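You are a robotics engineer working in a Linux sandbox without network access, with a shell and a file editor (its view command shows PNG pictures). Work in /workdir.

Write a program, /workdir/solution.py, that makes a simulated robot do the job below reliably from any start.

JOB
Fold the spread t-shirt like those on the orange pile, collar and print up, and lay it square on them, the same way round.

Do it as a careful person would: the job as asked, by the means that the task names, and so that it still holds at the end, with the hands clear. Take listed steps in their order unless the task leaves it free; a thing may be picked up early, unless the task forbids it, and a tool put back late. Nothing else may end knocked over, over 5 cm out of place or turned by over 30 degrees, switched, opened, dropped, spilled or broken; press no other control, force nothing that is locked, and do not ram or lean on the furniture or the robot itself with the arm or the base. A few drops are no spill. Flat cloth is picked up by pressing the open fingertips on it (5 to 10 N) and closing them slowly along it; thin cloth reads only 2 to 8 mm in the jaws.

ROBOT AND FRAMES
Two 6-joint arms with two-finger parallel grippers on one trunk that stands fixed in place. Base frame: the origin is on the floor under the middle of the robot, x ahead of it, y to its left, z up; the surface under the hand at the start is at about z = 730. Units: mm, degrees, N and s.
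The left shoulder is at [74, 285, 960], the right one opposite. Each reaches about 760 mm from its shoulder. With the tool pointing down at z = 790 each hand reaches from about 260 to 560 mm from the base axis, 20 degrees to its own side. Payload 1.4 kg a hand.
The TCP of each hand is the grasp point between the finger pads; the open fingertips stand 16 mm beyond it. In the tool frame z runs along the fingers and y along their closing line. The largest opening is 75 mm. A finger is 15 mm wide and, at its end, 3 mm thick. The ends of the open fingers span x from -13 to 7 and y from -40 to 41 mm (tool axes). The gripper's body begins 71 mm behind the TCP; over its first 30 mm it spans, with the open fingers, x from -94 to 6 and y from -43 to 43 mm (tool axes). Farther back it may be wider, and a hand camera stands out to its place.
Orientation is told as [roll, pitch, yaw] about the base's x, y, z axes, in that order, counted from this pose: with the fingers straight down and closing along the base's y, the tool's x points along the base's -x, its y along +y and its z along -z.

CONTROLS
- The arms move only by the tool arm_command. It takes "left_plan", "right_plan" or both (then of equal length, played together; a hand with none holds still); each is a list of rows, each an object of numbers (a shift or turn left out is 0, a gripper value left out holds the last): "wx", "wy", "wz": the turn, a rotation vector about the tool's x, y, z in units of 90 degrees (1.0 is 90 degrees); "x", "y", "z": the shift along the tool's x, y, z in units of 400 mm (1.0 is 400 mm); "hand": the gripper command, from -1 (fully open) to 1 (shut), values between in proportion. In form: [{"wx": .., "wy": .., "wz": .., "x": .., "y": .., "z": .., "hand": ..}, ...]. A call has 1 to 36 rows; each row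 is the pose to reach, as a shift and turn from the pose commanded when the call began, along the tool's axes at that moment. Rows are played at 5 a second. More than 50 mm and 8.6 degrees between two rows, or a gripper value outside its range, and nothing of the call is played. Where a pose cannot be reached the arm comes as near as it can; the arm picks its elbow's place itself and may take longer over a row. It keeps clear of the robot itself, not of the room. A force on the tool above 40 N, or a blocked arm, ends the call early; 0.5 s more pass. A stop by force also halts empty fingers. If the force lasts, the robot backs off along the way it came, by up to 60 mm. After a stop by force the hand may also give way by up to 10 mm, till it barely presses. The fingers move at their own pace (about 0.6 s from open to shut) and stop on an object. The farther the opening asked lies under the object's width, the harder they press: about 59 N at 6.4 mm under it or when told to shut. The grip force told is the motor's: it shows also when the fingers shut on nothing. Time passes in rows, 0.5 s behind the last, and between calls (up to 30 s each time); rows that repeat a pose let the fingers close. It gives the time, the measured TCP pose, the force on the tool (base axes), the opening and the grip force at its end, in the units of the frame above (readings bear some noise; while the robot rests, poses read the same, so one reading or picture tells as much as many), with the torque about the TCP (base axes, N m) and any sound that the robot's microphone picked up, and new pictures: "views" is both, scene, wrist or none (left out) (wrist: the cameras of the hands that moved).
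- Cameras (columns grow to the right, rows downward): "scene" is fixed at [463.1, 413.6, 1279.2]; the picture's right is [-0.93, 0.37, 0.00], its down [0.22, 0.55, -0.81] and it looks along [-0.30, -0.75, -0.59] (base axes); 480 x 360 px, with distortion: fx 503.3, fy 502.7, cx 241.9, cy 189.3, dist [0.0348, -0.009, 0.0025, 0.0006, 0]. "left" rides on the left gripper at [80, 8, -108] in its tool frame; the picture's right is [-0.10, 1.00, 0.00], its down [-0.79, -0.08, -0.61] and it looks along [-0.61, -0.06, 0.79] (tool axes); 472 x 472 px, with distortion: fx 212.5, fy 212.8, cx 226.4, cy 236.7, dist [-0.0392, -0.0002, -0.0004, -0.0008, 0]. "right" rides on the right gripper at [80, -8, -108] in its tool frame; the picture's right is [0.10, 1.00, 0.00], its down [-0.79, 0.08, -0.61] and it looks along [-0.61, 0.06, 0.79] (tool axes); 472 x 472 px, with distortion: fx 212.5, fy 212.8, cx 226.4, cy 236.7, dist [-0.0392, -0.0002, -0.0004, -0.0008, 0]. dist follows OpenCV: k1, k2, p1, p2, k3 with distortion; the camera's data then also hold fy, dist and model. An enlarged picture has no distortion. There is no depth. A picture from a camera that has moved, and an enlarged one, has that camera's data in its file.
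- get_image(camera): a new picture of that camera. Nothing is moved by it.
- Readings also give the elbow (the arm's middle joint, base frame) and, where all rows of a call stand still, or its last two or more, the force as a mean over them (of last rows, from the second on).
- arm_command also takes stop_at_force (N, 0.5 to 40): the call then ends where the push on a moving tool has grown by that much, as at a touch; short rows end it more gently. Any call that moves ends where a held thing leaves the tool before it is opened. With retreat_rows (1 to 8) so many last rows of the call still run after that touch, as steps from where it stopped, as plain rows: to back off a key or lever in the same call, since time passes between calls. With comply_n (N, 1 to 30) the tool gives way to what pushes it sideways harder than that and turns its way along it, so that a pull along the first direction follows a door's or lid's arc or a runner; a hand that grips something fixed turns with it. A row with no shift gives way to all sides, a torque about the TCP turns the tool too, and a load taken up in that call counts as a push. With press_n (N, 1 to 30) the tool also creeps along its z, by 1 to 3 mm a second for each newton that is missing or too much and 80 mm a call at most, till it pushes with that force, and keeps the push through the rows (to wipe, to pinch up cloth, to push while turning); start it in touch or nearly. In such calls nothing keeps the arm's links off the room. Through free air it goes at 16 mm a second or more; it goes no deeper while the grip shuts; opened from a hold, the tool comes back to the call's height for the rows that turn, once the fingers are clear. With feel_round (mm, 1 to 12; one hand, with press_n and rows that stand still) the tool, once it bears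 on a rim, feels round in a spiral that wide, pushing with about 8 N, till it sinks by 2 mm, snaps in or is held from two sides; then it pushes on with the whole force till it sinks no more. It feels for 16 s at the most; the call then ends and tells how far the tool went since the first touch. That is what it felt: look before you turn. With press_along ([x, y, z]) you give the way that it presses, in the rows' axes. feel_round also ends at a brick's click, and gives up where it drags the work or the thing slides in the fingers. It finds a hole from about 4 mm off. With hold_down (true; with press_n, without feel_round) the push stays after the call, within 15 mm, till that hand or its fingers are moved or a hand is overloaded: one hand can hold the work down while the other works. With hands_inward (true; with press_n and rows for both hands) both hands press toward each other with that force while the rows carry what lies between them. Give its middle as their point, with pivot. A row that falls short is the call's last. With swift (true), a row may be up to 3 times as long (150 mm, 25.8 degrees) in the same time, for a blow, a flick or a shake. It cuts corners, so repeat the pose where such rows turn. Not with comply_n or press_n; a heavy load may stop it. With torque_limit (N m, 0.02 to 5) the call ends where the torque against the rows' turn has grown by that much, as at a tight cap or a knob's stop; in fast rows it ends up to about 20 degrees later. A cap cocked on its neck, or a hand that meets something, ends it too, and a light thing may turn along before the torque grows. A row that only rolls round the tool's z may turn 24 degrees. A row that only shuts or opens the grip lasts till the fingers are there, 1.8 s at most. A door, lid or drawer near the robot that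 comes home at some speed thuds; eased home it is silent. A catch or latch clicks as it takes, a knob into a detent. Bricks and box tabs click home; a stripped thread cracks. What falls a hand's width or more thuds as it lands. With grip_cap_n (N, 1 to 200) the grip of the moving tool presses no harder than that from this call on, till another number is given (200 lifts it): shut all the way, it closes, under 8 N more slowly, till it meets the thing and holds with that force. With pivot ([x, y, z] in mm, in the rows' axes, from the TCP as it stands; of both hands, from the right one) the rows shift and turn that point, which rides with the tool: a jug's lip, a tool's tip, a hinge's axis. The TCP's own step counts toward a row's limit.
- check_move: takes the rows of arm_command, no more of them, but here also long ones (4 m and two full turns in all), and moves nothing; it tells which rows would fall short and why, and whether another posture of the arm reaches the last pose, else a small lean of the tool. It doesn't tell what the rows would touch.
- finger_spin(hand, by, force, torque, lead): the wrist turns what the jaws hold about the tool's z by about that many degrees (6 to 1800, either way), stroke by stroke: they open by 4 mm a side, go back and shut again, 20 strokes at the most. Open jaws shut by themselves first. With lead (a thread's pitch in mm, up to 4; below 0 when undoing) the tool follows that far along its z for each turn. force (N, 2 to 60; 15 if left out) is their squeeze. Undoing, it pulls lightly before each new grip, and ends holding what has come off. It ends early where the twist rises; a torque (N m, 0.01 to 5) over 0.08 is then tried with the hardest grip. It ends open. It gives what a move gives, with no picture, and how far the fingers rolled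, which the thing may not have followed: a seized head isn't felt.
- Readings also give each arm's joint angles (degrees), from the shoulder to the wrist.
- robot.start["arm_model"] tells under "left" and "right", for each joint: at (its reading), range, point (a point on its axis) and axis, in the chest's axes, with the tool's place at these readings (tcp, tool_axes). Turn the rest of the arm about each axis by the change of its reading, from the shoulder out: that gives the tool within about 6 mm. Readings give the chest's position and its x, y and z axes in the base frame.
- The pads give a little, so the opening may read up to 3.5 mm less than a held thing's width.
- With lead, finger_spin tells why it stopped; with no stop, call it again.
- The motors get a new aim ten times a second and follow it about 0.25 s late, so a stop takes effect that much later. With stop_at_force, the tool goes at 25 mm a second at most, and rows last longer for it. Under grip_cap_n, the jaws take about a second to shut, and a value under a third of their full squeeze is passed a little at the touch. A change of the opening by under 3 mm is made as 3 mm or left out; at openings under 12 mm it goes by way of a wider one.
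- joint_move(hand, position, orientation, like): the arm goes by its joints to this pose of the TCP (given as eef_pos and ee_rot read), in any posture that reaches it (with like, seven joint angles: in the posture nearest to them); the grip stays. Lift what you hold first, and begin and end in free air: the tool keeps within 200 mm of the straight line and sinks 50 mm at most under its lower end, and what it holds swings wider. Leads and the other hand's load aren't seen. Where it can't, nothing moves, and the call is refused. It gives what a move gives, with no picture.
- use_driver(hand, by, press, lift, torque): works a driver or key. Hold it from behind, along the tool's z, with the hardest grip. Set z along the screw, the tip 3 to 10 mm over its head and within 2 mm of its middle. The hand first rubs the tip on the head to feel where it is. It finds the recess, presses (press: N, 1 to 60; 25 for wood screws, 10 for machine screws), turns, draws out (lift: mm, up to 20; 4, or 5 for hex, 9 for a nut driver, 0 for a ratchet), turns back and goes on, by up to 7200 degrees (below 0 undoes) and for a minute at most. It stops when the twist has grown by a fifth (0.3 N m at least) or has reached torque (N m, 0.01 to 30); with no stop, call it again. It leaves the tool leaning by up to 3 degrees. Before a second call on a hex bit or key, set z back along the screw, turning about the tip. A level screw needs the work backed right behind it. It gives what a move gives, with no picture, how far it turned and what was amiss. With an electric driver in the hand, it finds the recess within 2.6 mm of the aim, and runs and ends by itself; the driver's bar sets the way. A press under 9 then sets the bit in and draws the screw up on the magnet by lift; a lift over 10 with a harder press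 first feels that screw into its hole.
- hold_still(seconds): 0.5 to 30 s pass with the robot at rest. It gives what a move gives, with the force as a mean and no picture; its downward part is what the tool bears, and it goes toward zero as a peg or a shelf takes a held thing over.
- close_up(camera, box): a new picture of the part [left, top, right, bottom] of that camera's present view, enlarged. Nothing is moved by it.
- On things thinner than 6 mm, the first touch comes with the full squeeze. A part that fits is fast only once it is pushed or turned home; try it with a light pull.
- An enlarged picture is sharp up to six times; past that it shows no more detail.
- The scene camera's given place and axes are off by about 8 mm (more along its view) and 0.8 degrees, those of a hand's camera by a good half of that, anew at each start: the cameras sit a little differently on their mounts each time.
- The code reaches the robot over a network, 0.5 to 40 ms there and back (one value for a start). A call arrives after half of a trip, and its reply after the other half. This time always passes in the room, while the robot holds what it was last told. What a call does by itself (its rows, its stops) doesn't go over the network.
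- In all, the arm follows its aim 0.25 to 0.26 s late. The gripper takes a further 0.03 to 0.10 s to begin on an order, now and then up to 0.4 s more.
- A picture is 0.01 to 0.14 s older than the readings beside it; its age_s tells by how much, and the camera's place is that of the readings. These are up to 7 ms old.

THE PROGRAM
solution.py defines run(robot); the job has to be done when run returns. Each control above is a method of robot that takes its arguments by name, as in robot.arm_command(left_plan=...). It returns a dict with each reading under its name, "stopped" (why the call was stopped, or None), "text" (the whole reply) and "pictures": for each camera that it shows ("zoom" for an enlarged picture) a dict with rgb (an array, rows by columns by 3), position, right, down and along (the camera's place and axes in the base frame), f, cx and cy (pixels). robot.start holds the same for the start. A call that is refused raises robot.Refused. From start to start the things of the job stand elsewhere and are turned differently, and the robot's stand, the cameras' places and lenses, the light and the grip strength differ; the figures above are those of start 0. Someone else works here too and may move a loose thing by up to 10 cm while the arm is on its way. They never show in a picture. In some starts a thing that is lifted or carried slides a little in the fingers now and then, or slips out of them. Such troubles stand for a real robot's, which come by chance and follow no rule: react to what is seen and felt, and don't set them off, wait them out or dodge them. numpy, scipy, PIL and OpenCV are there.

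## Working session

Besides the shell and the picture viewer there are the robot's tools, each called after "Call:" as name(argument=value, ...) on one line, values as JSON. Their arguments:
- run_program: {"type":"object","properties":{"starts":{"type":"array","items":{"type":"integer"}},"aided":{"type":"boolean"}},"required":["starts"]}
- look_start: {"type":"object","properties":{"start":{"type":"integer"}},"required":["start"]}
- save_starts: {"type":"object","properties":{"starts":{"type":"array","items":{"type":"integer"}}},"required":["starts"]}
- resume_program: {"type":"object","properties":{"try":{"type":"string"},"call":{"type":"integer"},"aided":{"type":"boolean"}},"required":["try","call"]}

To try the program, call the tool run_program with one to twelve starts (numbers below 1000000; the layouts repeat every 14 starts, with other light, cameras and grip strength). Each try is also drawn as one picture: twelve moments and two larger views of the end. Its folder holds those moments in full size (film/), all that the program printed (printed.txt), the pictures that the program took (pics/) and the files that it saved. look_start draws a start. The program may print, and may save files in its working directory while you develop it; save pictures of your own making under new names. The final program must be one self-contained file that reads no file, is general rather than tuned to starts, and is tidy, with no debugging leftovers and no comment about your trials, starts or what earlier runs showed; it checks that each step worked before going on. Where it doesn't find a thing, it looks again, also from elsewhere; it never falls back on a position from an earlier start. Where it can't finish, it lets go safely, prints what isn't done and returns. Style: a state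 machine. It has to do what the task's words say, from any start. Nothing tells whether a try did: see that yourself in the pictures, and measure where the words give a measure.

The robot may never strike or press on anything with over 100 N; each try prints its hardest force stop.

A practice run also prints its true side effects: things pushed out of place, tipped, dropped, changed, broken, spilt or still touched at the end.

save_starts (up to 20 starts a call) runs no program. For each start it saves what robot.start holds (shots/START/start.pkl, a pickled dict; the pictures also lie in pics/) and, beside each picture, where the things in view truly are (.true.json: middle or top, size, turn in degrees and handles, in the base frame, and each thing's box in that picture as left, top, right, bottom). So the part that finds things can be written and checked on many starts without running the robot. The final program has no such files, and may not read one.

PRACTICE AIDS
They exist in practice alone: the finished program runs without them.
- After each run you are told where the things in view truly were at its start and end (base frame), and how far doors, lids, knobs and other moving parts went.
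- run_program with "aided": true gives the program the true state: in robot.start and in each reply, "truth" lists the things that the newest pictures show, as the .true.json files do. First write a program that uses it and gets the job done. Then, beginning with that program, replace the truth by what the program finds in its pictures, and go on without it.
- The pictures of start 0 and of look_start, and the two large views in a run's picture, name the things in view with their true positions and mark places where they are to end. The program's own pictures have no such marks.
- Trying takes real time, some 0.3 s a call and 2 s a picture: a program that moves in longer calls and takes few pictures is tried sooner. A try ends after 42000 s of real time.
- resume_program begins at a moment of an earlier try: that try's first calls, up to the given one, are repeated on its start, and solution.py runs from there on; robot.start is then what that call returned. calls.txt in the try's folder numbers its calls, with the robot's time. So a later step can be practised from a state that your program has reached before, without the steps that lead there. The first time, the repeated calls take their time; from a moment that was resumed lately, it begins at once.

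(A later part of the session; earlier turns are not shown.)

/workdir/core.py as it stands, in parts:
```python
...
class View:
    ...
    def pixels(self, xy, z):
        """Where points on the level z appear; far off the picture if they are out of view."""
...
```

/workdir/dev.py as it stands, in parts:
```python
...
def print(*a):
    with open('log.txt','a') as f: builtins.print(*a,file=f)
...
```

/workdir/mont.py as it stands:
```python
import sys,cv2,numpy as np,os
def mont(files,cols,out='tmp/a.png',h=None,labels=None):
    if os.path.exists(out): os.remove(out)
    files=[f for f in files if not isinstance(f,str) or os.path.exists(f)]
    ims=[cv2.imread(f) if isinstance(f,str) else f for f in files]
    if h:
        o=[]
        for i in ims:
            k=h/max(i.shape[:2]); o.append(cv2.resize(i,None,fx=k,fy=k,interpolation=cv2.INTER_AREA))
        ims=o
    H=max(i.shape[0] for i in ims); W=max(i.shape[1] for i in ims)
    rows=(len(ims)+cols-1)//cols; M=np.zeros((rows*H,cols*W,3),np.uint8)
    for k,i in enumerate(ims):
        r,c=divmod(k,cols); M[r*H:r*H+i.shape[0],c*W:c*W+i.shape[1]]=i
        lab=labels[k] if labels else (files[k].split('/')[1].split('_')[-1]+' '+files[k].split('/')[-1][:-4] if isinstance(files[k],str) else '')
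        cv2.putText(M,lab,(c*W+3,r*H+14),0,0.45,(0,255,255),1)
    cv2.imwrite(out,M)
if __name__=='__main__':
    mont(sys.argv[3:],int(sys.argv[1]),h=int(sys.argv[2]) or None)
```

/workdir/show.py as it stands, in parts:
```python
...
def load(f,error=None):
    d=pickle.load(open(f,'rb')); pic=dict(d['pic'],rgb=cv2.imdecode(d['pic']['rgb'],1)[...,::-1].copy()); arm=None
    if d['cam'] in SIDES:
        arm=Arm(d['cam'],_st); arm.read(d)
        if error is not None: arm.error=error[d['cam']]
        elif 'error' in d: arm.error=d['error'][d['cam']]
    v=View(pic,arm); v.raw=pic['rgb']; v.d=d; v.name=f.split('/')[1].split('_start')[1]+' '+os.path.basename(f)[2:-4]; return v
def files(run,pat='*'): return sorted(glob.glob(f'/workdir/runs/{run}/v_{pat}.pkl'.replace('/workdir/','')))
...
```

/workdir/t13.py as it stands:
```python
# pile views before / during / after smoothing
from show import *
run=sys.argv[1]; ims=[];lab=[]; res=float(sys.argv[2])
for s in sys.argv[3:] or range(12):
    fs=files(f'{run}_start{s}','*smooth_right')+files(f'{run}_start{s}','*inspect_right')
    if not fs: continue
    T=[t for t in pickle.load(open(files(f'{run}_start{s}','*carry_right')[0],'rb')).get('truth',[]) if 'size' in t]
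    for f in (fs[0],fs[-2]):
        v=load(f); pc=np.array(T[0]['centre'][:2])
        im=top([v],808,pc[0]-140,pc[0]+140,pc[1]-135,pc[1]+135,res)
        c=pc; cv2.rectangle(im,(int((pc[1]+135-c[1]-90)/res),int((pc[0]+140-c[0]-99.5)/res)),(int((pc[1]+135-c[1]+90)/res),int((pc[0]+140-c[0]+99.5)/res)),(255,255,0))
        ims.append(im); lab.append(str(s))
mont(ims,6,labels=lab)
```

Call:
run_program(starts=[30,31,32,33,34,35,36,37,38,39,40,41], aided=true)

```text
start 30: the program ran to its end; ended at 220 s after 224 calls; force stops 0; side effects: none; picture: runs/018_start30/film.png
truly, at the start (base frame, mm): orange t-shirt middle [397.0, 90.0, 732.0], its own corners (two of the hem, then the upper outer ends) [[622.0, -29.0, 732.0], [578.0, 269.0, 732.0], [264.0, 303.0, 733.0], [331.0, -152.0, 733.0]], the middle of its top edge [219.0, 64.0, 732.0], 100% lying open; folded orange t-shirt middle [312.0, -321.0, 781.0], turned -90.0 degrees; folded orange t-shirt middle [319.0, -323.0, 760.0], turned -89.0 degrees; folded orange t-shirt middle [313.0, -318.0, 740.0], turned -91.0 degrees
truly, at the end (base frame, mm): orange t-shirt middle [495.0, 31.0, 737.0], its own corners (two of the hem, then the upper outer ends) [[502.0, 213.0, 739.0], [507.0, 226.0, 744.0], [444.0, -68.0, 743.0], [474.0, -73.0, 762.0]], the middle of its top edge [498.0, -142.0, 732.0], 49% lying open; folded orange t-shirt middle [312.0, -321.0, 781.0], turned -90.0 degrees; folded orange t-shirt middle [319.0, -323.0, 760.0], turned -89.0 degrees; folded orange t-shirt middle [313.0, -318.0, 740.0], turned -91.0 degrees
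halve: left hand out of reach, approached as far as the arm can
halve: left hand out of reach, approached as far as the arm can
halve: left hand out of reach, approached as far as the arm can
halve: left hand out of reach, approached as far as the arm can
halve: left hand out of reach, approached as far as the arm can
Not done: the shirt is only partly folded
end None t=220 real=3211

start 31: the program ran to its end; ended at 191 s after 173 calls; force stops 0; side effects: none; picture: runs/018_start31/film.png
truly, at the start (base frame, mm): orange t-shirt middle [526.0, 87.0, 732.0], its own corners (two of the hem, then the upper outer ends) [[709.0, -90.0, 732.0], [750.0, 209.0, 732.0], [458.0, 329.0, 733.0], [395.0, -127.0, 733.0]], the middle of its top edge [348.0, 112.0, 732.0], 100% lying open; folded orange t-shirt middle [412.0, -321.0, 781.0], turned -90.0 degrees; folded orange t-shirt middle [418.0, -323.0, 760.0], turned -89.0 degrees; folded orange t-shirt middle [412.0, -318.0, 740.0], turned -91.0 degrees
truly, at the end (base frame, mm): orange t-shirt middle [403.0, -320.0, 804.0], its own corners (two of the hem, then the upper outer ends) [[499.0, -290.0, 811.0], [489.0, -335.0, 799.0], [463.0, -307.0, 797.0], [361.0, -288.0, 806.0]], the middle of its top edge [482.0, -326.0, 800.0], 28% lying open; folded orange t-shirt middle [412.0, -321.0, 781.0], turned -90.0 degrees; folded orange t-shirt middle [418.0, -323.0, 760.0], turned -89.0 degrees; folded orange t-shirt middle [412.0, -318.0, 740.0], turned -91.0 degrees
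end None t=191 real=3053

start 32: the program ran to its end; ended at 222 s after 208 calls; force stops 0; side effects: none; picture: runs/018_start32/film.png
truly, at the start (base frame, mm): orange t-shirt middle [416.0, -57.0, 732.0], its own corners (two of the hem, then the upper outer ends) [[636.0, -185.0, 732.0], [604.0, 115.0, 733.0], [291.0, 162.0, 733.0], [340.0, -296.0, 733.0]], the middle of its top edge [237.0, -76.0, 732.0], 100% lying open; folded orange t-shirt middle [312.0, -471.0, 781.0], turned -90.0 degrees; folded orange t-shirt middle [318.0, -473.0, 760.0], turned -89.0 degrees; folded orange t-shirt middle [312.0, -468.0, 740.0], turned -91.0 degrees
truly, at the end (base frame, mm): orange t-shirt middle [300.0, -456.0, 802.0], its own corners (two of the hem, then the upper outer ends) [[405.0, -440.0, 802.0], [400.0, -496.0, 803.0], [302.0, -400.0, 806.0], [313.0, -486.0, 796.0]], the middle of its top edge [384.0, -455.0, 806.0], 28% lying open; folded orange t-shirt middle [307.0, -464.0, 781.0], turned -92.0 degrees
halve: left hand out of reach, approached as far as the arm can
end None t=222 real=3529

start 33: the program ran to its end; ended at 192 s after 161 calls; force stops 0; side effects: none; picture: runs/018_start33/film.png
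truly, at the start (base frame, mm): orange t-shirt middle [509.0, 101.0, 732.0], its own corners (two of the hem, then the upper outer ends) [[728.0, -29.0, 732.0], [699.0, 271.0, 732.0], [386.0, 321.0, 733.0], [431.0, -138.0, 733.0]], the middle of its top edge [330.0, 84.0, 732.0], 100% lying open; folded orange t-shirt middle [412.0, -371.0, 781.0], turned -90.0 degrees; folded orange t-shirt middle [418.0, -373.0, 760.0], turned -89.0 degrees; folded orange t-shirt middle [412.0, -368.0, 740.0], turned -91.0 degrees
truly, at the end (base frame, mm): orange t-shirt middle [401.0, -365.0, 803.0], its own corners (two of the hem, then the upper outer ends) [[496.0, -350.0, 801.0], [499.0, -400.0, 798.0], [431.0, -346.0, 801.0], [381.0, -351.0, 796.0]], the middle of its top edge [487.0, -363.0, 797.0], 29% lying open; folded orange t-shirt middle [412.0, -371.0, 781.0], turned -90.0 degrees; folded orange t-shirt middle [418.0, -373.0, 760.0], turned -89.0 degrees; folded orange t-shirt middle [412.0, -368.0, 740.0], turned -91.0 degrees
end None t=192 real=3279

start 34: the program ran to its end; ended at 234 s after 208 calls; force stops 0; side effects: none; picture: runs/018_start34/film.png
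truly, at the start (base frame, mm): orange t-shirt middle [501.0, 123.0, 732.0], its own corners (two of the hem, then the upper outer ends) [[678.0, -60.0, 732.0], [729.0, 237.0, 732.0], [440.0, 366.0, 733.0], [363.0, -87.0, 733.0]], the middle of its top edge [324.0, 153.0, 732.0], 100% lying open; folded orange t-shirt middle [412.0, -321.0, 781.0], turned -90.0 degrees; folded orange t-shirt middle [418.0, -323.0, 760.0], turned -89.0 degrees; folded orange t-shirt middle [412.0, -318.0, 740.0], turned -91.0 degrees
truly, at the end (base frame, mm): orange t-shirt middle [403.0, -316.0, 802.0], its own corners (two of the hem, then the upper outer ends) [[498.0, -299.0, 801.0], [493.0, -362.0, 799.0], [423.0, -286.0, 802.0], [381.0, -302.0, 799.0]], the middle of its top edge [483.0, -312.0, 796.0], 29% lying open; folded orange t-shirt middle [412.0, -321.0, 781.0], turned -90.0 degrees; folded orange t-shirt middle [418.0, -323.0, 760.0], turned -89.0 degrees; folded orange t-shirt middle [412.0, -318.0, 740.0], turned -91.0 degrees
end None t=234 real=3611

start 35: the program ran to its end; ended at 178 s after 163 calls; force stops 0; side effects: none; picture: runs/018_start35/film.png
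truly, at the start (base frame, mm): orange t-shirt middle [429.0, 78.0, 732.0], its own corners (two of the hem, then the upper outer ends) [[627.0, -81.0, 732.0], [641.0, 219.0, 732.0], [338.0, 312.0, 733.0], [318.0, -148.0, 733.0]], the middle of its top edge [249.0, 86.0, 732.0], 100% lying open; folded orange t-shirt middle [312.0, -371.0, 781.0], turned -90.0 degrees; folded orange t-shirt middle [318.0, -373.0, 760.0], turned -89.0 degrees; folded orange t-shirt middle [312.0, -368.0, 740.0], turned -91.0 degrees
truly, at the end (base frame, mm): orange t-shirt middle [299.0, -369.0, 802.0], its own corners (two of the hem, then the upper outer ends) [[390.0, -348.0, 802.0], [394.0, -420.0, 800.0], [320.0, -331.0, 804.0], [281.0, -328.0, 800.0]], the middle of its top edge [385.0, -366.0, 812.0], 29% lying open; folded orange t-shirt middle [312.0, -368.0, 740.0], turned -91.0 degrees
end None t=178 real=2800

start 36: the program ran to its end; ended at 222 s after 186 calls; force stops 0; side effects: none; picture: runs/018_start36/film.png
truly, at the start (base frame, mm): orange t-shirt middle [467.0, -4.0, 732.0], its own corners (two of the hem, then the upper outer ends) [[635.0, -195.0, 732.0], [700.0, 99.0, 732.0], [418.0, 242.0, 733.0], [319.0, -207.0, 733.0]], the middle of its top edge [291.0, 35.0, 732.0], 100% lying open; folded orange t-shirt middle [362.0, -421.0, 781.0], turned -90.0 degrees; folded orange t-shirt middle [368.0, -423.0, 760.0], turned -89.0 degrees; folded orange t-shirt middle [362.0, -418.0, 740.0], turned -91.0 degrees
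truly, at the end (base frame, mm): orange t-shirt middle [351.0, -411.0, 803.0], its own corners (two of the hem, then the upper outer ends) [[445.0, -389.0, 802.0], [437.0, -441.0, 797.0], [371.0, -381.0, 809.0], [331.0, -396.0, 799.0]], the middle of its top edge [439.0, -413.0, 808.0], 29% lying open; folded orange t-shirt middle [361.0, -417.0, 781.0], turned -91.0 degrees; folded orange t-shirt middle [368.0, -419.0, 760.0], turned -90.0 degrees; folded orange t-shirt middle [361.0, -414.0, 740.0], turned -92.0 degrees
end None t=222 real=3582

start 37: the program ran to its end; ended at 189 s after 163 calls; force stops 0; side effects: none; picture: runs/018_start37/film.png
truly, at the start (base frame, mm): orange t-shirt middle [432.0, -45.0, 732.0], its own corners (two of the hem, then the upper outer ends) [[616.0, -221.0, 732.0], [655.0, 78.0, 733.0], [362.0, 197.0, 733.0], [302.0, -260.0, 733.0]], the middle of its top edge [254.0, -21.0, 732.0], 100% lying open; folded orange t-shirt middle [312.0, -471.0, 781.0], turned -90.0 degrees; folded orange t-shirt middle [318.0, -473.0, 760.0], turned -89.0 degrees; folded orange t-shirt middle [312.0, -468.0, 740.0], turned -91.0 degrees
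truly, at the end (base frame, mm): orange t-shirt middle [298.0, -458.0, 803.0], its own corners (two of the hem, then the upper outer ends) [[381.0, -435.0, 806.0], [378.0, -476.0, 797.0], [341.0, -416.0, 808.0], [273.0, -453.0, 797.0]], the middle of its top edge [389.0, -436.0, 818.0], 27% lying open; folded orange t-shirt middle [312.0, -471.0, 781.0], turned -90.0 degrees; folded orange t-shirt middle [318.0, -473.0, 760.0], turned -89.0 degrees; folded orange t-shirt middle [312.0, -468.0, 740.0], turned -91.0 degrees
end None t=189 real=3139

start 38: the program ran to its end; ended at 198 s after 170 calls; force stops 0; side effects: none; picture: runs/018_start38/film.png
truly, at the start (base frame, mm): orange t-shirt middle [481.0, -89.0, 732.0], its own corners (two of the hem, then the upper outer ends) [[695.0, -227.0, 732.0], [677.0, 73.0, 732.0], [366.0, 134.0, 733.0], [394.0, -325.0, 733.0]], the middle of its top edge [301.0, -100.0, 732.0], 100% lying open; folded orange t-shirt middle [362.0, -521.0, 781.0], turned -90.0 degrees; folded orange t-shirt middle [368.0, -523.0, 760.0], turned -89.0 degrees; folded orange t-shirt middle [362.0, -518.0, 740.0], turned -91.0 degrees
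truly, at the end (base frame, mm): orange t-shirt middle [342.0, -510.0, 804.0], its own corners (two of the hem, then the upper outer ends) [[440.0, -486.0, 805.0], [442.0, -514.0, 797.0], [358.0, -483.0, 814.0], [293.0, -496.0, 809.0]], the middle of its top edge [417.0, -497.0, 817.0], 28% lying open; folded orange t-shirt middle [362.0, -521.0, 781.0], turned -90.0 degrees; folded orange t-shirt middle [368.0, -523.0, 760.0], turned -89.0 degrees; folded orange t-shirt middle [362.0, -518.0, 740.0], turned -91.0 degrees
end None t=198 real=3419

start 39: the program ran to its end; ended at 220 s after 202 calls; force stops 0; side effects: none; picture: runs/018_start39/film.png
truly, at the start (base frame, mm): orange t-shirt middle [479.0, 93.0, 732.0], its own corners (two of the hem, then the upper outer ends) [[618.0, -120.0, 732.0], [723.0, 162.0, 732.0], [464.0, 344.0, 733.0], [303.0, -88.0, 733.0]], the middle of its top edge [310.0, 156.0, 732.0], 100% lying open; folded orange t-shirt middle [362.0, -371.0, 781.0], turned -90.0 degrees; folded orange t-shirt middle [369.0, -373.0, 760.0], turned -89.0 degrees; folded orange t-shirt middle [363.0, -368.0, 740.0], turned -91.0 degrees
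truly, at the end (base frame, mm): orange t-shirt middle [351.0, -372.0, 803.0], its own corners (two of the hem, then the upper outer ends) [[456.0, -330.0, 806.0], [455.0, -399.0, 803.0], [343.0, -352.0, 797.0], [337.0, -333.0, 811.0]], the middle of its top edge [427.0, -369.0, 803.0], 30% lying open; folded orange t-shirt middle [362.0, -371.0, 781.0], turned -90.0 degrees; folded orange t-shirt middle [369.0, -373.0, 760.0], turned -89.0 degrees; folded orange t-shirt middle [363.0, -368.0, 740.0], turned -91.0 degrees
halve: left hand out of reach, approached as far as the arm can
end None t=220 real=3308

start 40: the program ran to its end; ended at 203 s after 184 calls; force stops 0; side effects: none; picture: runs/018_start40/film.png
truly, at the start (base frame, mm): orange t-shirt middle [428.0, 1.0, 732.0], its own corners (two of the hem, then the upper outer ends) [[590.0, -195.0, 732.0], [664.0, 97.0, 732.0], [387.0, 249.0, 733.0], [274.0, -197.0, 733.0]], the middle of its top edge [254.0, 45.0, 732.0], 100% lying open; folded orange t-shirt middle [312.0, -421.0, 781.0], turned -90.0 degrees; folded orange t-shirt middle [318.0, -423.0, 760.0], turned -89.0 degrees; folded orange t-shirt middle [312.0, -418.0, 740.0], turned -91.0 degrees
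truly, at the end (base frame, mm): orange t-shirt middle [293.0, -423.0, 802.0], its own corners (two of the hem, then the upper outer ends) [[393.0, -393.0, 802.0], [392.0, -458.0, 799.0], [301.0, -407.0, 796.0], [272.0, -382.0, 800.0]], the middle of its top edge [376.0, -415.0, 797.0], 29% lying open
end None t=202 real=3339

start 41: the program ran to its end; ended at 165 s after 157 calls; force stops 0; side effects: none; picture: runs/018_start41/film.png
truly, at the start (base frame, mm): orange t-shirt middle [374.0, -90.0, 732.0], its own corners (two of the hem, then the upper outer ends) [[575.0, -247.0, 732.0], [584.0, 54.0, 732.0], [280.0, 143.0, 733.0], [266.0, -317.0, 733.0]], the middle of its top edge [194.0, -85.0, 732.0], 100% lying open; folded orange t-shirt middle [312.0, -471.0, 781.0], turned -90.0 degrees; folded orange t-shirt middle [318.0, -473.0, 760.0], turned -89.0 degrees; folded orange t-shirt middle [312.0, -468.0, 740.0], turned -91.0 degrees
truly, at the end (base frame, mm): orange t-shirt middle [493.0, 41.0, 737.0], its own corners (two of the hem, then the upper outer ends) [[467.0, 234.0, 742.0], [518.0, 245.0, 741.0], [448.0, -65.0, 736.0], [538.0, -56.0, 752.0]], the middle of its top edge [500.0, -134.0, 732.0], 53% lying open; folded orange t-shirt middle [312.0, -471.0, 781.0], turned -90.0 degrees
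halve: left hand out of reach, approached as far as the arm can
halve: left hand out of reach, approached as far as the arm can
halve: left hand out of reach, approached as far as the arm can
halve: left hand out of reach, approached as far as the arm can
halve: left hand out of reach, approached as far as the arm can
Not done: the shirt is only partly folded
end None t=165 real=1931
```

```bash
cd /workdir; for s in 30 41 32 39; do echo "=== $s"; awk '/== halve/{f=1} f' runs/018_start$s/log.txt | grep -B7 -m1 TROUBLE | cut -c1-210; done; grep -i -m3 -A3 "out of reach" runs/018_start30/calls.txt | cut -c1-600; grep -c again runs/018_start*/log.txt
```

```text
=== 30
      T mid [497  35 737] top 764 neck [ 505 -139  732] hem [502 221 507 235] slv [445 -66 478 -72]
  #90 t100.5 r1774 l tip[432,-118,736] err[4,-12,-2] told[-21,38,-41] F[0,-3,10] op 0.0/42 | r tip[556,-105,728] err[2,-9,-8] told[-29,-1,-39] F[4,0,12] op 3.1/24 
  > again left
  #93 t101.8 r1808 l tip[433,-119,737] err[5,-13,-2] told[-22,39,-42] F[-1,-3,9] op 47.3/0 
      T mid [498  37 737] top 764 neck [ 504 -137  735] hem [502 221 507 235] slv [450 -61 481 -68]
  #94 t102.7 r1832 l tip[427,-102,738] err[-1,4,-40] told[3,-3,49] F[2,-5,-1] op 47.6/0 
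      T mid [498  38 738] top 769 neck [ 500 -131  738] hem [502 221 507 235] slv [455 -55 481 -64]
  > TROUBLE left hand out of reach, approached as far as the arm can
=== 41
== halve after call 75
  #76 t90.5 r1587 l tip[444,221,990] err[0,0,-4] told[-2,-3,14] F[1,0,-2] op 74.9/0 | r tip[440,-115,991] err[-1,-1,-1] told[-5,-3,5] F[6,3,2] op 74.6/0 
  > located [ 493.6 -140.2   92.9   88.    98.1   79.3   72.9] 0.91 0.89
  #80 t93.0 r1594 l tip[410,-115,863] err[-9,10,40] told[7,-9,-54] F[-4,4,-1] op 74.9/0 | r tip[571,-116,861] err[-4,1,40] told[3,-3,-53] F[-7,-2,-1] op 74.6/0 
  > TROUBLE left hand out of reach, approached as far as the arm can
=== 32
      T mid [493  44 736] top 755 neck [ 511 -128  733] hem [441 237 496 243] slv [449 -66 548 -40]
  #91 t96.0 r1629 l tip[447,-121,744] err[7,-19,5] told[-19,34,-38] F[-2,0,9] op 1.8/22 | r tip[567,-107,734] err[8,-8,-2] told[-31,2,-39] F[4,0,10] op 3.2/21 
  > again left
  #94 t97.0 r1654 l tip[448,-122,745] err[7,-20,6] told[-20,36,-38] F[-1,-2,7] op 47.5/0 
      T mid [495  46 737] top 762 neck [ 511 -123  745] hem [441 237 496 243] slv [457 -52 552 -39]
  #95 t97.9 r1674 l tip[446,-110,746] err[6,-8,-32] told[-3,10,42] F[3,-4,1] op 47.5/0 
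      T mid [496  49 737] top 766 neck [ 511 -112  736] hem [441 236 496 244] slv [460 -41 553 -38]
  > TROUBLE left hand out of reach, approached as far as the arm can
=== 39
  #98 t110.8 r1756 l tip[415,-109,741] err[4,-15,2] told[-20,39,-42] F[-1,-3,10] op 1.6/24 | r tip[547,-98,735] err[6,-8,-1] told[-26,0,-35] F[4,0,11] op 2.9/35 
      T mid [485  41 737] top 757 neck [ 489 -132  735] hem [439 236 503 231] slv [433 -65 522 -52]
  #99 t111.6 r1777 l tip[415,-109,741] err[4,-15,2] told[-20,39,-42] F[0,-3,10] op 1.6/24 | r tip[547,-98,735] err[6,-8,-1] told[-26,0,-35] F[5,1,11] op 2.9/35 
  > again left
  #102 t112.7 r1813 l tip[415,-111,741] err[4,-17,2] told[-20,40,-43] F[0,-4,9] op 48.0/0 
      T mid [487  42 737] top 761 neck [ 489 -131  735] hem [439 236 503 231] slv [442 -56 524 -51]
  #103 t113.8 r1846 l tip[407,-89,765] err[-4,4,-13] told[7,-2,22] F[-1,1,-2] op 48.0/0 
  > TROUBLE left hand out of reach, approached as far as the arm can
runs/018_start30/log.txt:5
runs/018_start31/log.txt:0
runs/018_start32/log.txt:1
runs/018_start33/log.txt:0
runs/018_start34/log.txt:1
runs/018_start35/log.txt:0
runs/018_start36/log.txt:0
runs/018_start37/log.txt:0
runs/018_start38/log.txt:0
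runs/018_start39/log.txt:1
runs/018_start40/log.txt:0
runs/018_start41/log.txt:1
```

```bash
cd /workdir; python t10.py 018 | cut -c1-170; python t13.py 018 1.25 31 32 33 34 35 36 37 38 39 40; cp tmp/a.png tmp/b.png; python stage.py 018 carry 1.0
```

```text
31 B ang -5 w 172/171 len 166/164 neck 161,-16 hem 164, +4 bite  22, +1 | E ang +4 w 157/150 len 169/179 neck 156, -2 hem 166, +0 fold +20, -2 top 834 pile+0
32 B ang +7 w 170/168 len 173/177 neck 154, -4 hem 172, +2 bite  21, +4 | E ang -5 w 165/166 len 186/184 neck 162,+18 hem 181, +9 fold +11, +2 top 834 pile-3
33 B ang +3 w 170/171 len 162/169 neck 168,-13 hem 163,-11 bite  16, +1 | E ang +0 w 162/166 len 174/183 neck 166, +1 hem 173, -8 fold +12, +3 top 831 pile+0
34 B ang -9 w 179/194 len 150/161 neck 176,+24 hem 155, -7 bite  20, +1 | E ang +3 w 167/171 len 163/186 neck 169, +8 hem 171,-16 fold +12, -4 top 830 pile+0
35 B ang +3 w 172/171 len 160/172 neck 177, +9 hem 162, -9 bite  18, +6 | E ang +0 w 164/172 len 174/177 neck 170, +7 hem 172, -7 fold  +8, -6 top 835 pile+0
36 B ang +2 w 169/167 len 166/168 neck 135,-13 hem 166, -2 bite  18, +2 | E ang -9 w 164/156 len 172/148 neck 155,+22 hem 152,+22 fold +27, +7 top 834 pile+0
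37 B ang+16 w 168/157 len 156/165 neck 106,-12 hem 157,-10 bite  18, +1 | E ang +9 w 161/174 len 157/154 neck 169, +5 hem 157, -4 fold +13, -8 top 834 pile+0
38 B ang+13 w 160/163 len 167/181 neck 170, +2 hem 170, -5 bite  19, +2 | E ang+12 w 164/147 len 175/189 neck 152, +2 hem 172,-10 fold +10, -7 top 833 pile+0
39 B ang +2 w 173/174 len 170/184 neck 160, -4 hem 173, +0 bite  18, +2 | E ang +7 w 167/172 len 180/195 neck 158, -2 hem 185, -2 fold +12,-11 top 830 pile+0
40 B ang+16 w 171/169 len 165/178 neck 154, -8 hem 172,-11 bite  16, +0 | E ang +4 w 161/169 len 177/192 neck 167, -1 hem 183,-12 fold  -2, -4 top 827 pile+0
```

View /workdir/tmp/b.png

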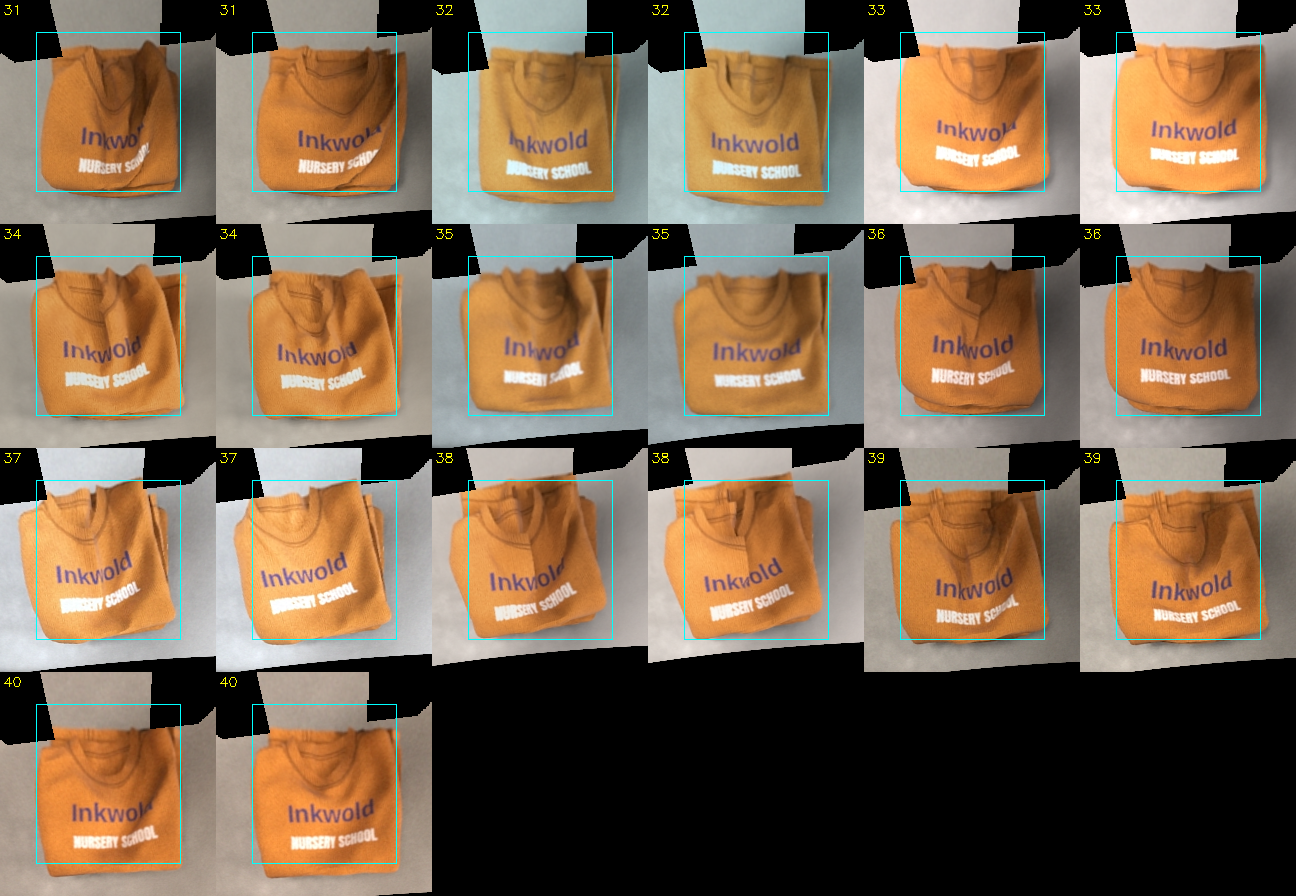

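View /workdir/tmp/a.png

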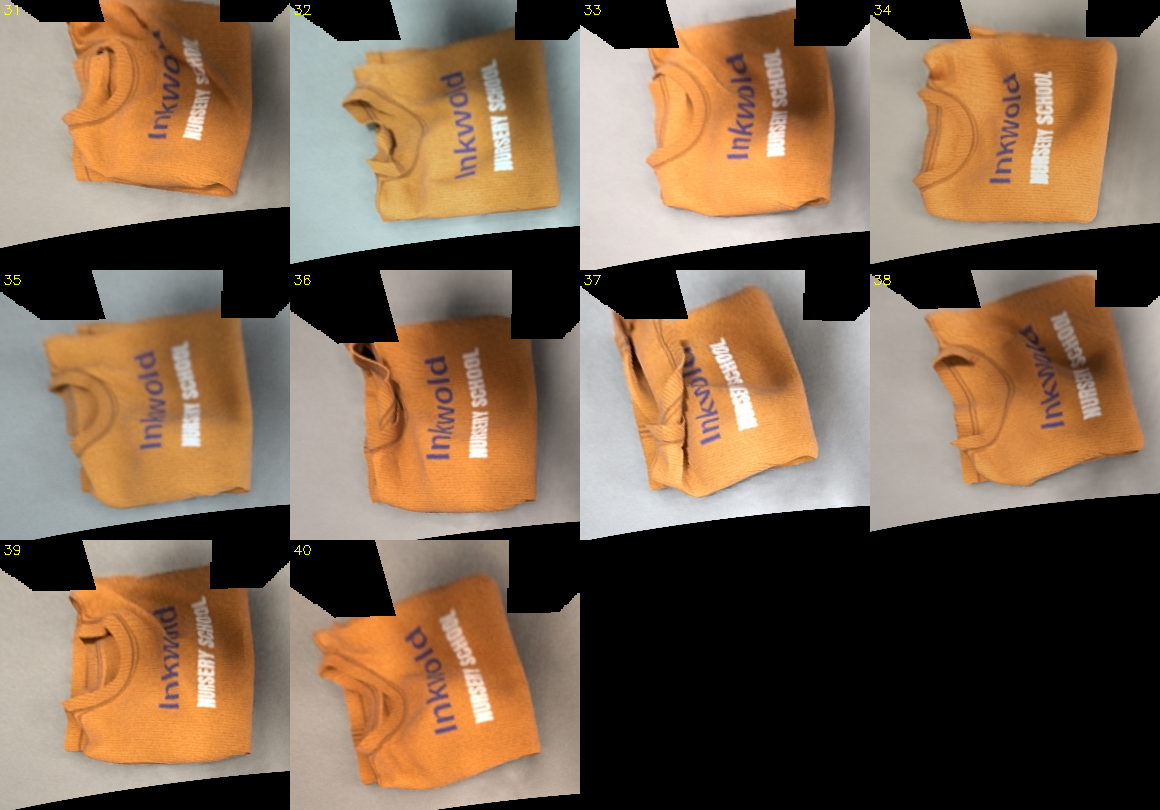

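```bash
cd /workdir; python - <<'E'
from show import *
for s in (30,41,32,39):
    for f in files(f'018_start{s}','*recover_*')[:1]:
        d=pickle.load(open(f,'rb')); print(s,{k:v for k,v in d.items() if 'reach' in k or 'short' in k})
ims=[];lab=[]
for s in (34,35,33,40):
    fs=files(f'018_start{s}','*carry_*')
    sc=[f for f in fs if 'scene' in f][0]; i=fs.index(sc)
    v=load(sc); T=[t for t in v.d['truth'] if 'neck' in t][0]; c=v.pixels(np.array([T['centre'][:2]],float),T['centre'][2])[0].astype(int)
    ims.append(cv2.resize(v.raw[max(c[1]-70,0):c[1]+50,c[0]-70:c[0]+70,::-1],(330,283),interpolation=cv2.INTER_CUBIC)); lab.append(v.name)
    for f in (fs[i-1],fs[i+1],fs[i+2]):
        v=load(f); ims.append(cv2.resize(v.raw[0:400,0:472,::-1],(330,283))); lab.append(v.name)
mont(ims,4,labels=lab)
E
```

```text
30 {'left hand out of reach, approached as far as the arm can': 'row 2 (row 2: the arm would meet the other arm; short by 16.0 mm and 1.0 degrees)'}
41 {'left hand out of reach, approached as far as the arm can': 'row 9 (row 9: the arm would meet the other arm; short by 9.0 mm and 1.0 degrees)'}
32 {'left hand out of reach, approached as far as the arm can': 'row 2 (row 2: the arm would meet the other arm; short by 23.0 mm and 2.0 degrees)'}
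39 {'left hand out of reach, approached as far as the arm can': 'row 3 (row 3: the arm would meet the other arm; short by 6.0 mm and 0.0 degrees)'}Traceback (most recent call last):
  File "<stdin>", line 10, in <module>
cv2.error: OpenCV(4.12.0) /io/opencv/modules/imgproc/src/resize.cpp:4208: error: (-215:Assertion failed) !ssize.empty() in function 'resize'
```

View /workdir/tmp/a.png

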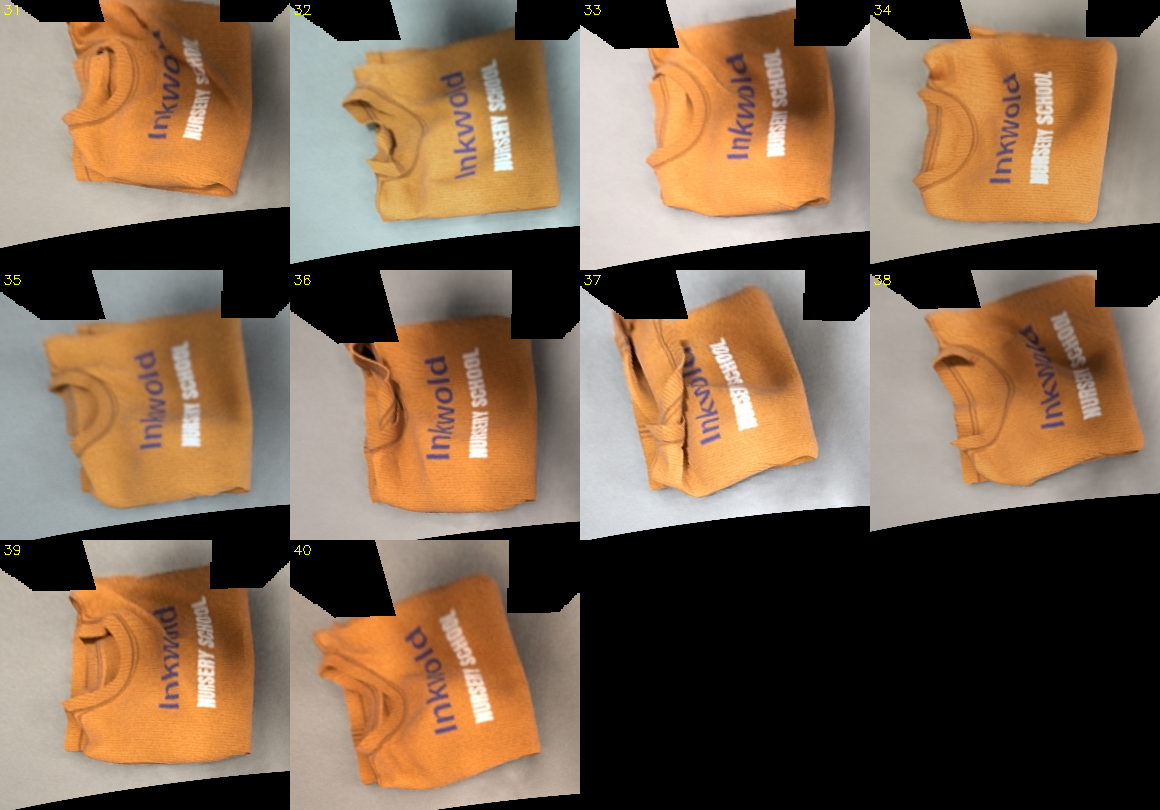

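```bash
cd /workdir; python - <<'E'
from show import *
ims=[];lab=[]
for s in (34,35,33,40):
    fs=files(f'018_start{s}','*carry_*')
    sc=[f for f in fs if 'scene' in f][0]; i=fs.index(sc)
    v=load(sc); T=[t for t in v.d['truth'] if 'neck' in t][0]; c=v.pixels(np.array([T['centre'][:2]],float),T['centre'][2])[0].astype(int)
    x=int(np.clip(c[0],70,410)); y=int(np.clip(c[1],70,300))
    ims.append(cv2.resize(v.raw[y-70:y+50,x-70:x+70,::-1],(330,283),interpolation=cv2.INTER_CUBIC)); lab.append(v.name)
    for f in (fs[i-1],fs[i+1],fs[i+2]):
        v=load(f); ims.append(cv2.resize(v.raw[0:400,0:472,::-1],(330,283))); lab.append(v.name)
mont(ims,4,labels=lab)
E
```

```text
(no output)
```

View /workdir/tmp/a.png

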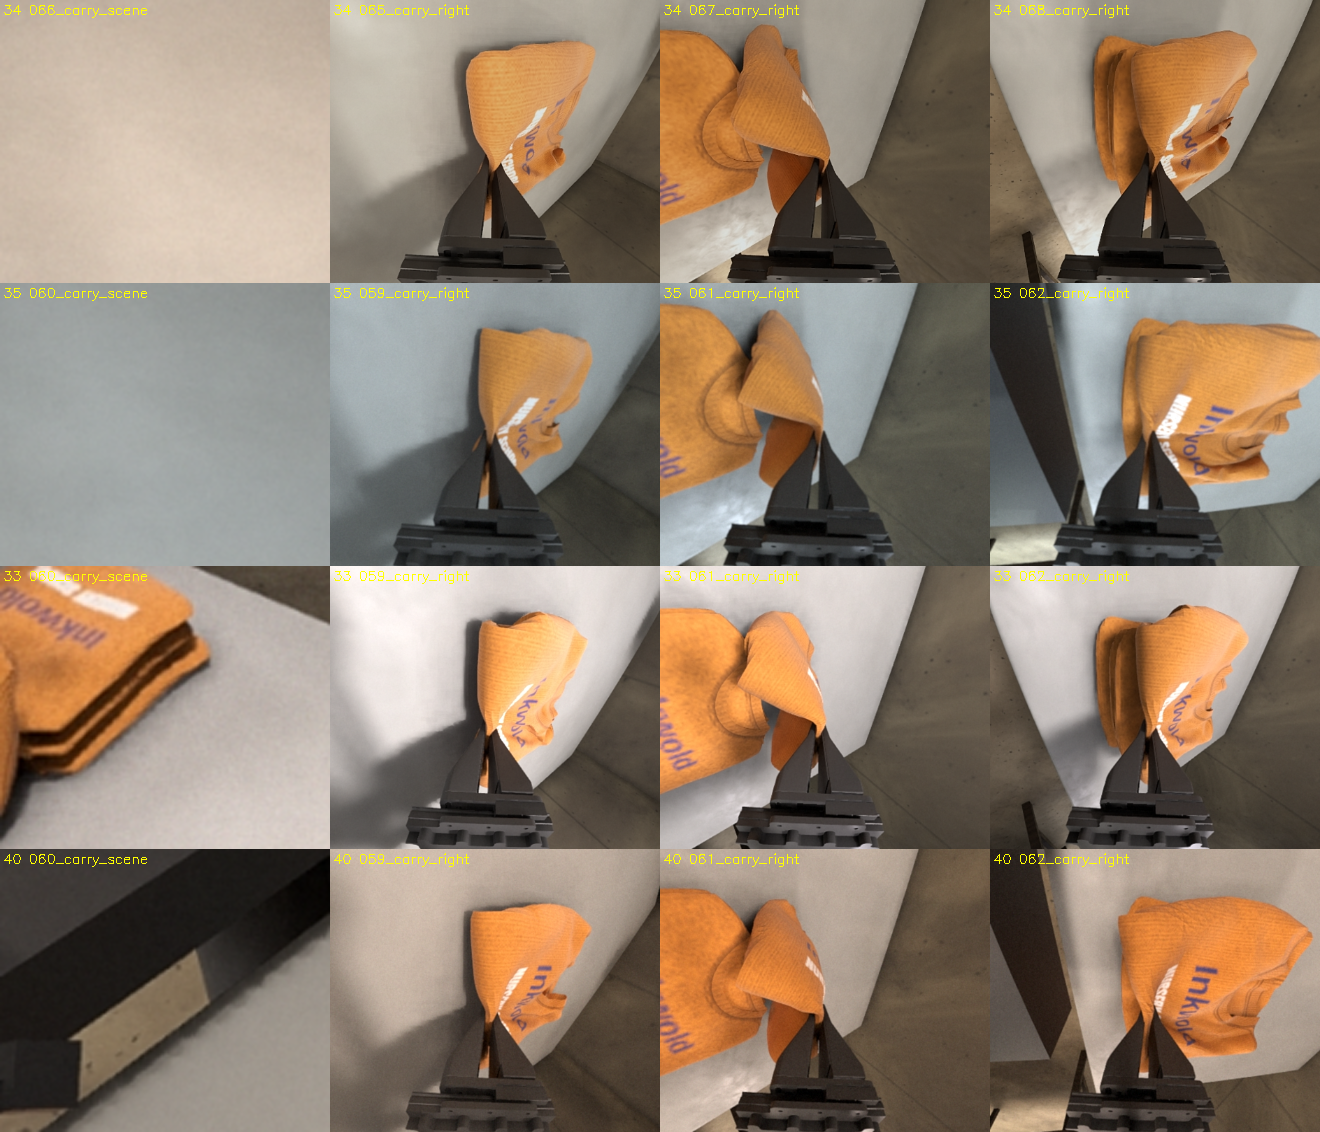

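```bash
cd /workdir; python - <<'E'
from show import *
ims=[];lab=[]
for s in (31,33,35,39):
    fs=files(f'018_start{s}','*halve_*')
    for f in (fs[-4],fs[-3],fs[-2]):
        v=load(f); ims.append(cv2.resize(v.raw[0:330,40:430,::-1],(320,270))); lab.append(v.name)
    v=load(fs[-1]); c=v.pixels(np.array([[490.,30]]),750)[0].astype(int); x,y=c
    ims.append(cv2.resize(v.raw[y-75:y+60,max(x-80,0):x+80,::-1],(320,270),interpolation=cv2.INTER_CUBIC)); lab.append(v.name)
fs=files('018_start30','*halve_left')
for f in fs[0:4]:
    v=load(f); ims.append(cv2.resize(v.raw[0:330,40:430,::-1],(320,270))); lab.append(v.name)
mont(ims,4,labels=lab)
E
grep -h "located" runs/018_start3[178]/log.txt runs/018_start40/log.txt | awk 'NF<15' | tail -20
```

```text
  > located [332.5 111.2  -8.4] 1.0 1.0
  > located [275.5   6.1  20.9] 0.99 0.81
  > located [ 496.6 -136.    90.9   83.4   82.4] 0.99 0.98
  > located [ 483.1 -138.1   91.    85.3   86.    78.7   84.5] 0.97 0.97
  > located [531.7 123.6 -96.4 183.1 182.8 745.3] 0.98 0.8
  > located [235.1 -15.7  -6.8] 0.92 0.92
  > located [294.8 -19.   28.3] 0.92 0.8
  > located [ 484.7 -138.7   87.2   90.4   85.8] 0.99 0.97
  > located [ 473.8 -136.1   86.7   89.4   85.5   83.2   80.7] 0.99 0.99
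  > located [463.  142.9 -72.4 176.1 175.  745.3] 0.98 0.39
  > located [288.6 -99.    4.6] 0.86 0.86
  > located [308.  -72.2  27.7] 0.89 0.8
  > located [ 483.4 -137.6   85.5   89.6   83.8] 0.86 0.84
  > located [ 510.4 -139.7   93.    92.2   81.4   70.9   80.8] 0.85 0.7
  > located [479.4 119.4 -75.6 186.5 177.4 745.5] 1.0 0.78
  > located [236.3  44.7 -14.8] 1.0 1.0
  > located [274.3  28.6  23.4] 1.0 0.93
  > located [ 488.5 -140.5   87.1   87.6   80.9] 0.98 0.98
  > located [ 497.4 -144.3   91.    90.8   79.9   82.3   90.3] 0.99 0.97
  > located [440.  143.6 -72.9 188.4 182.6 745.5] 1.0 0.51
```

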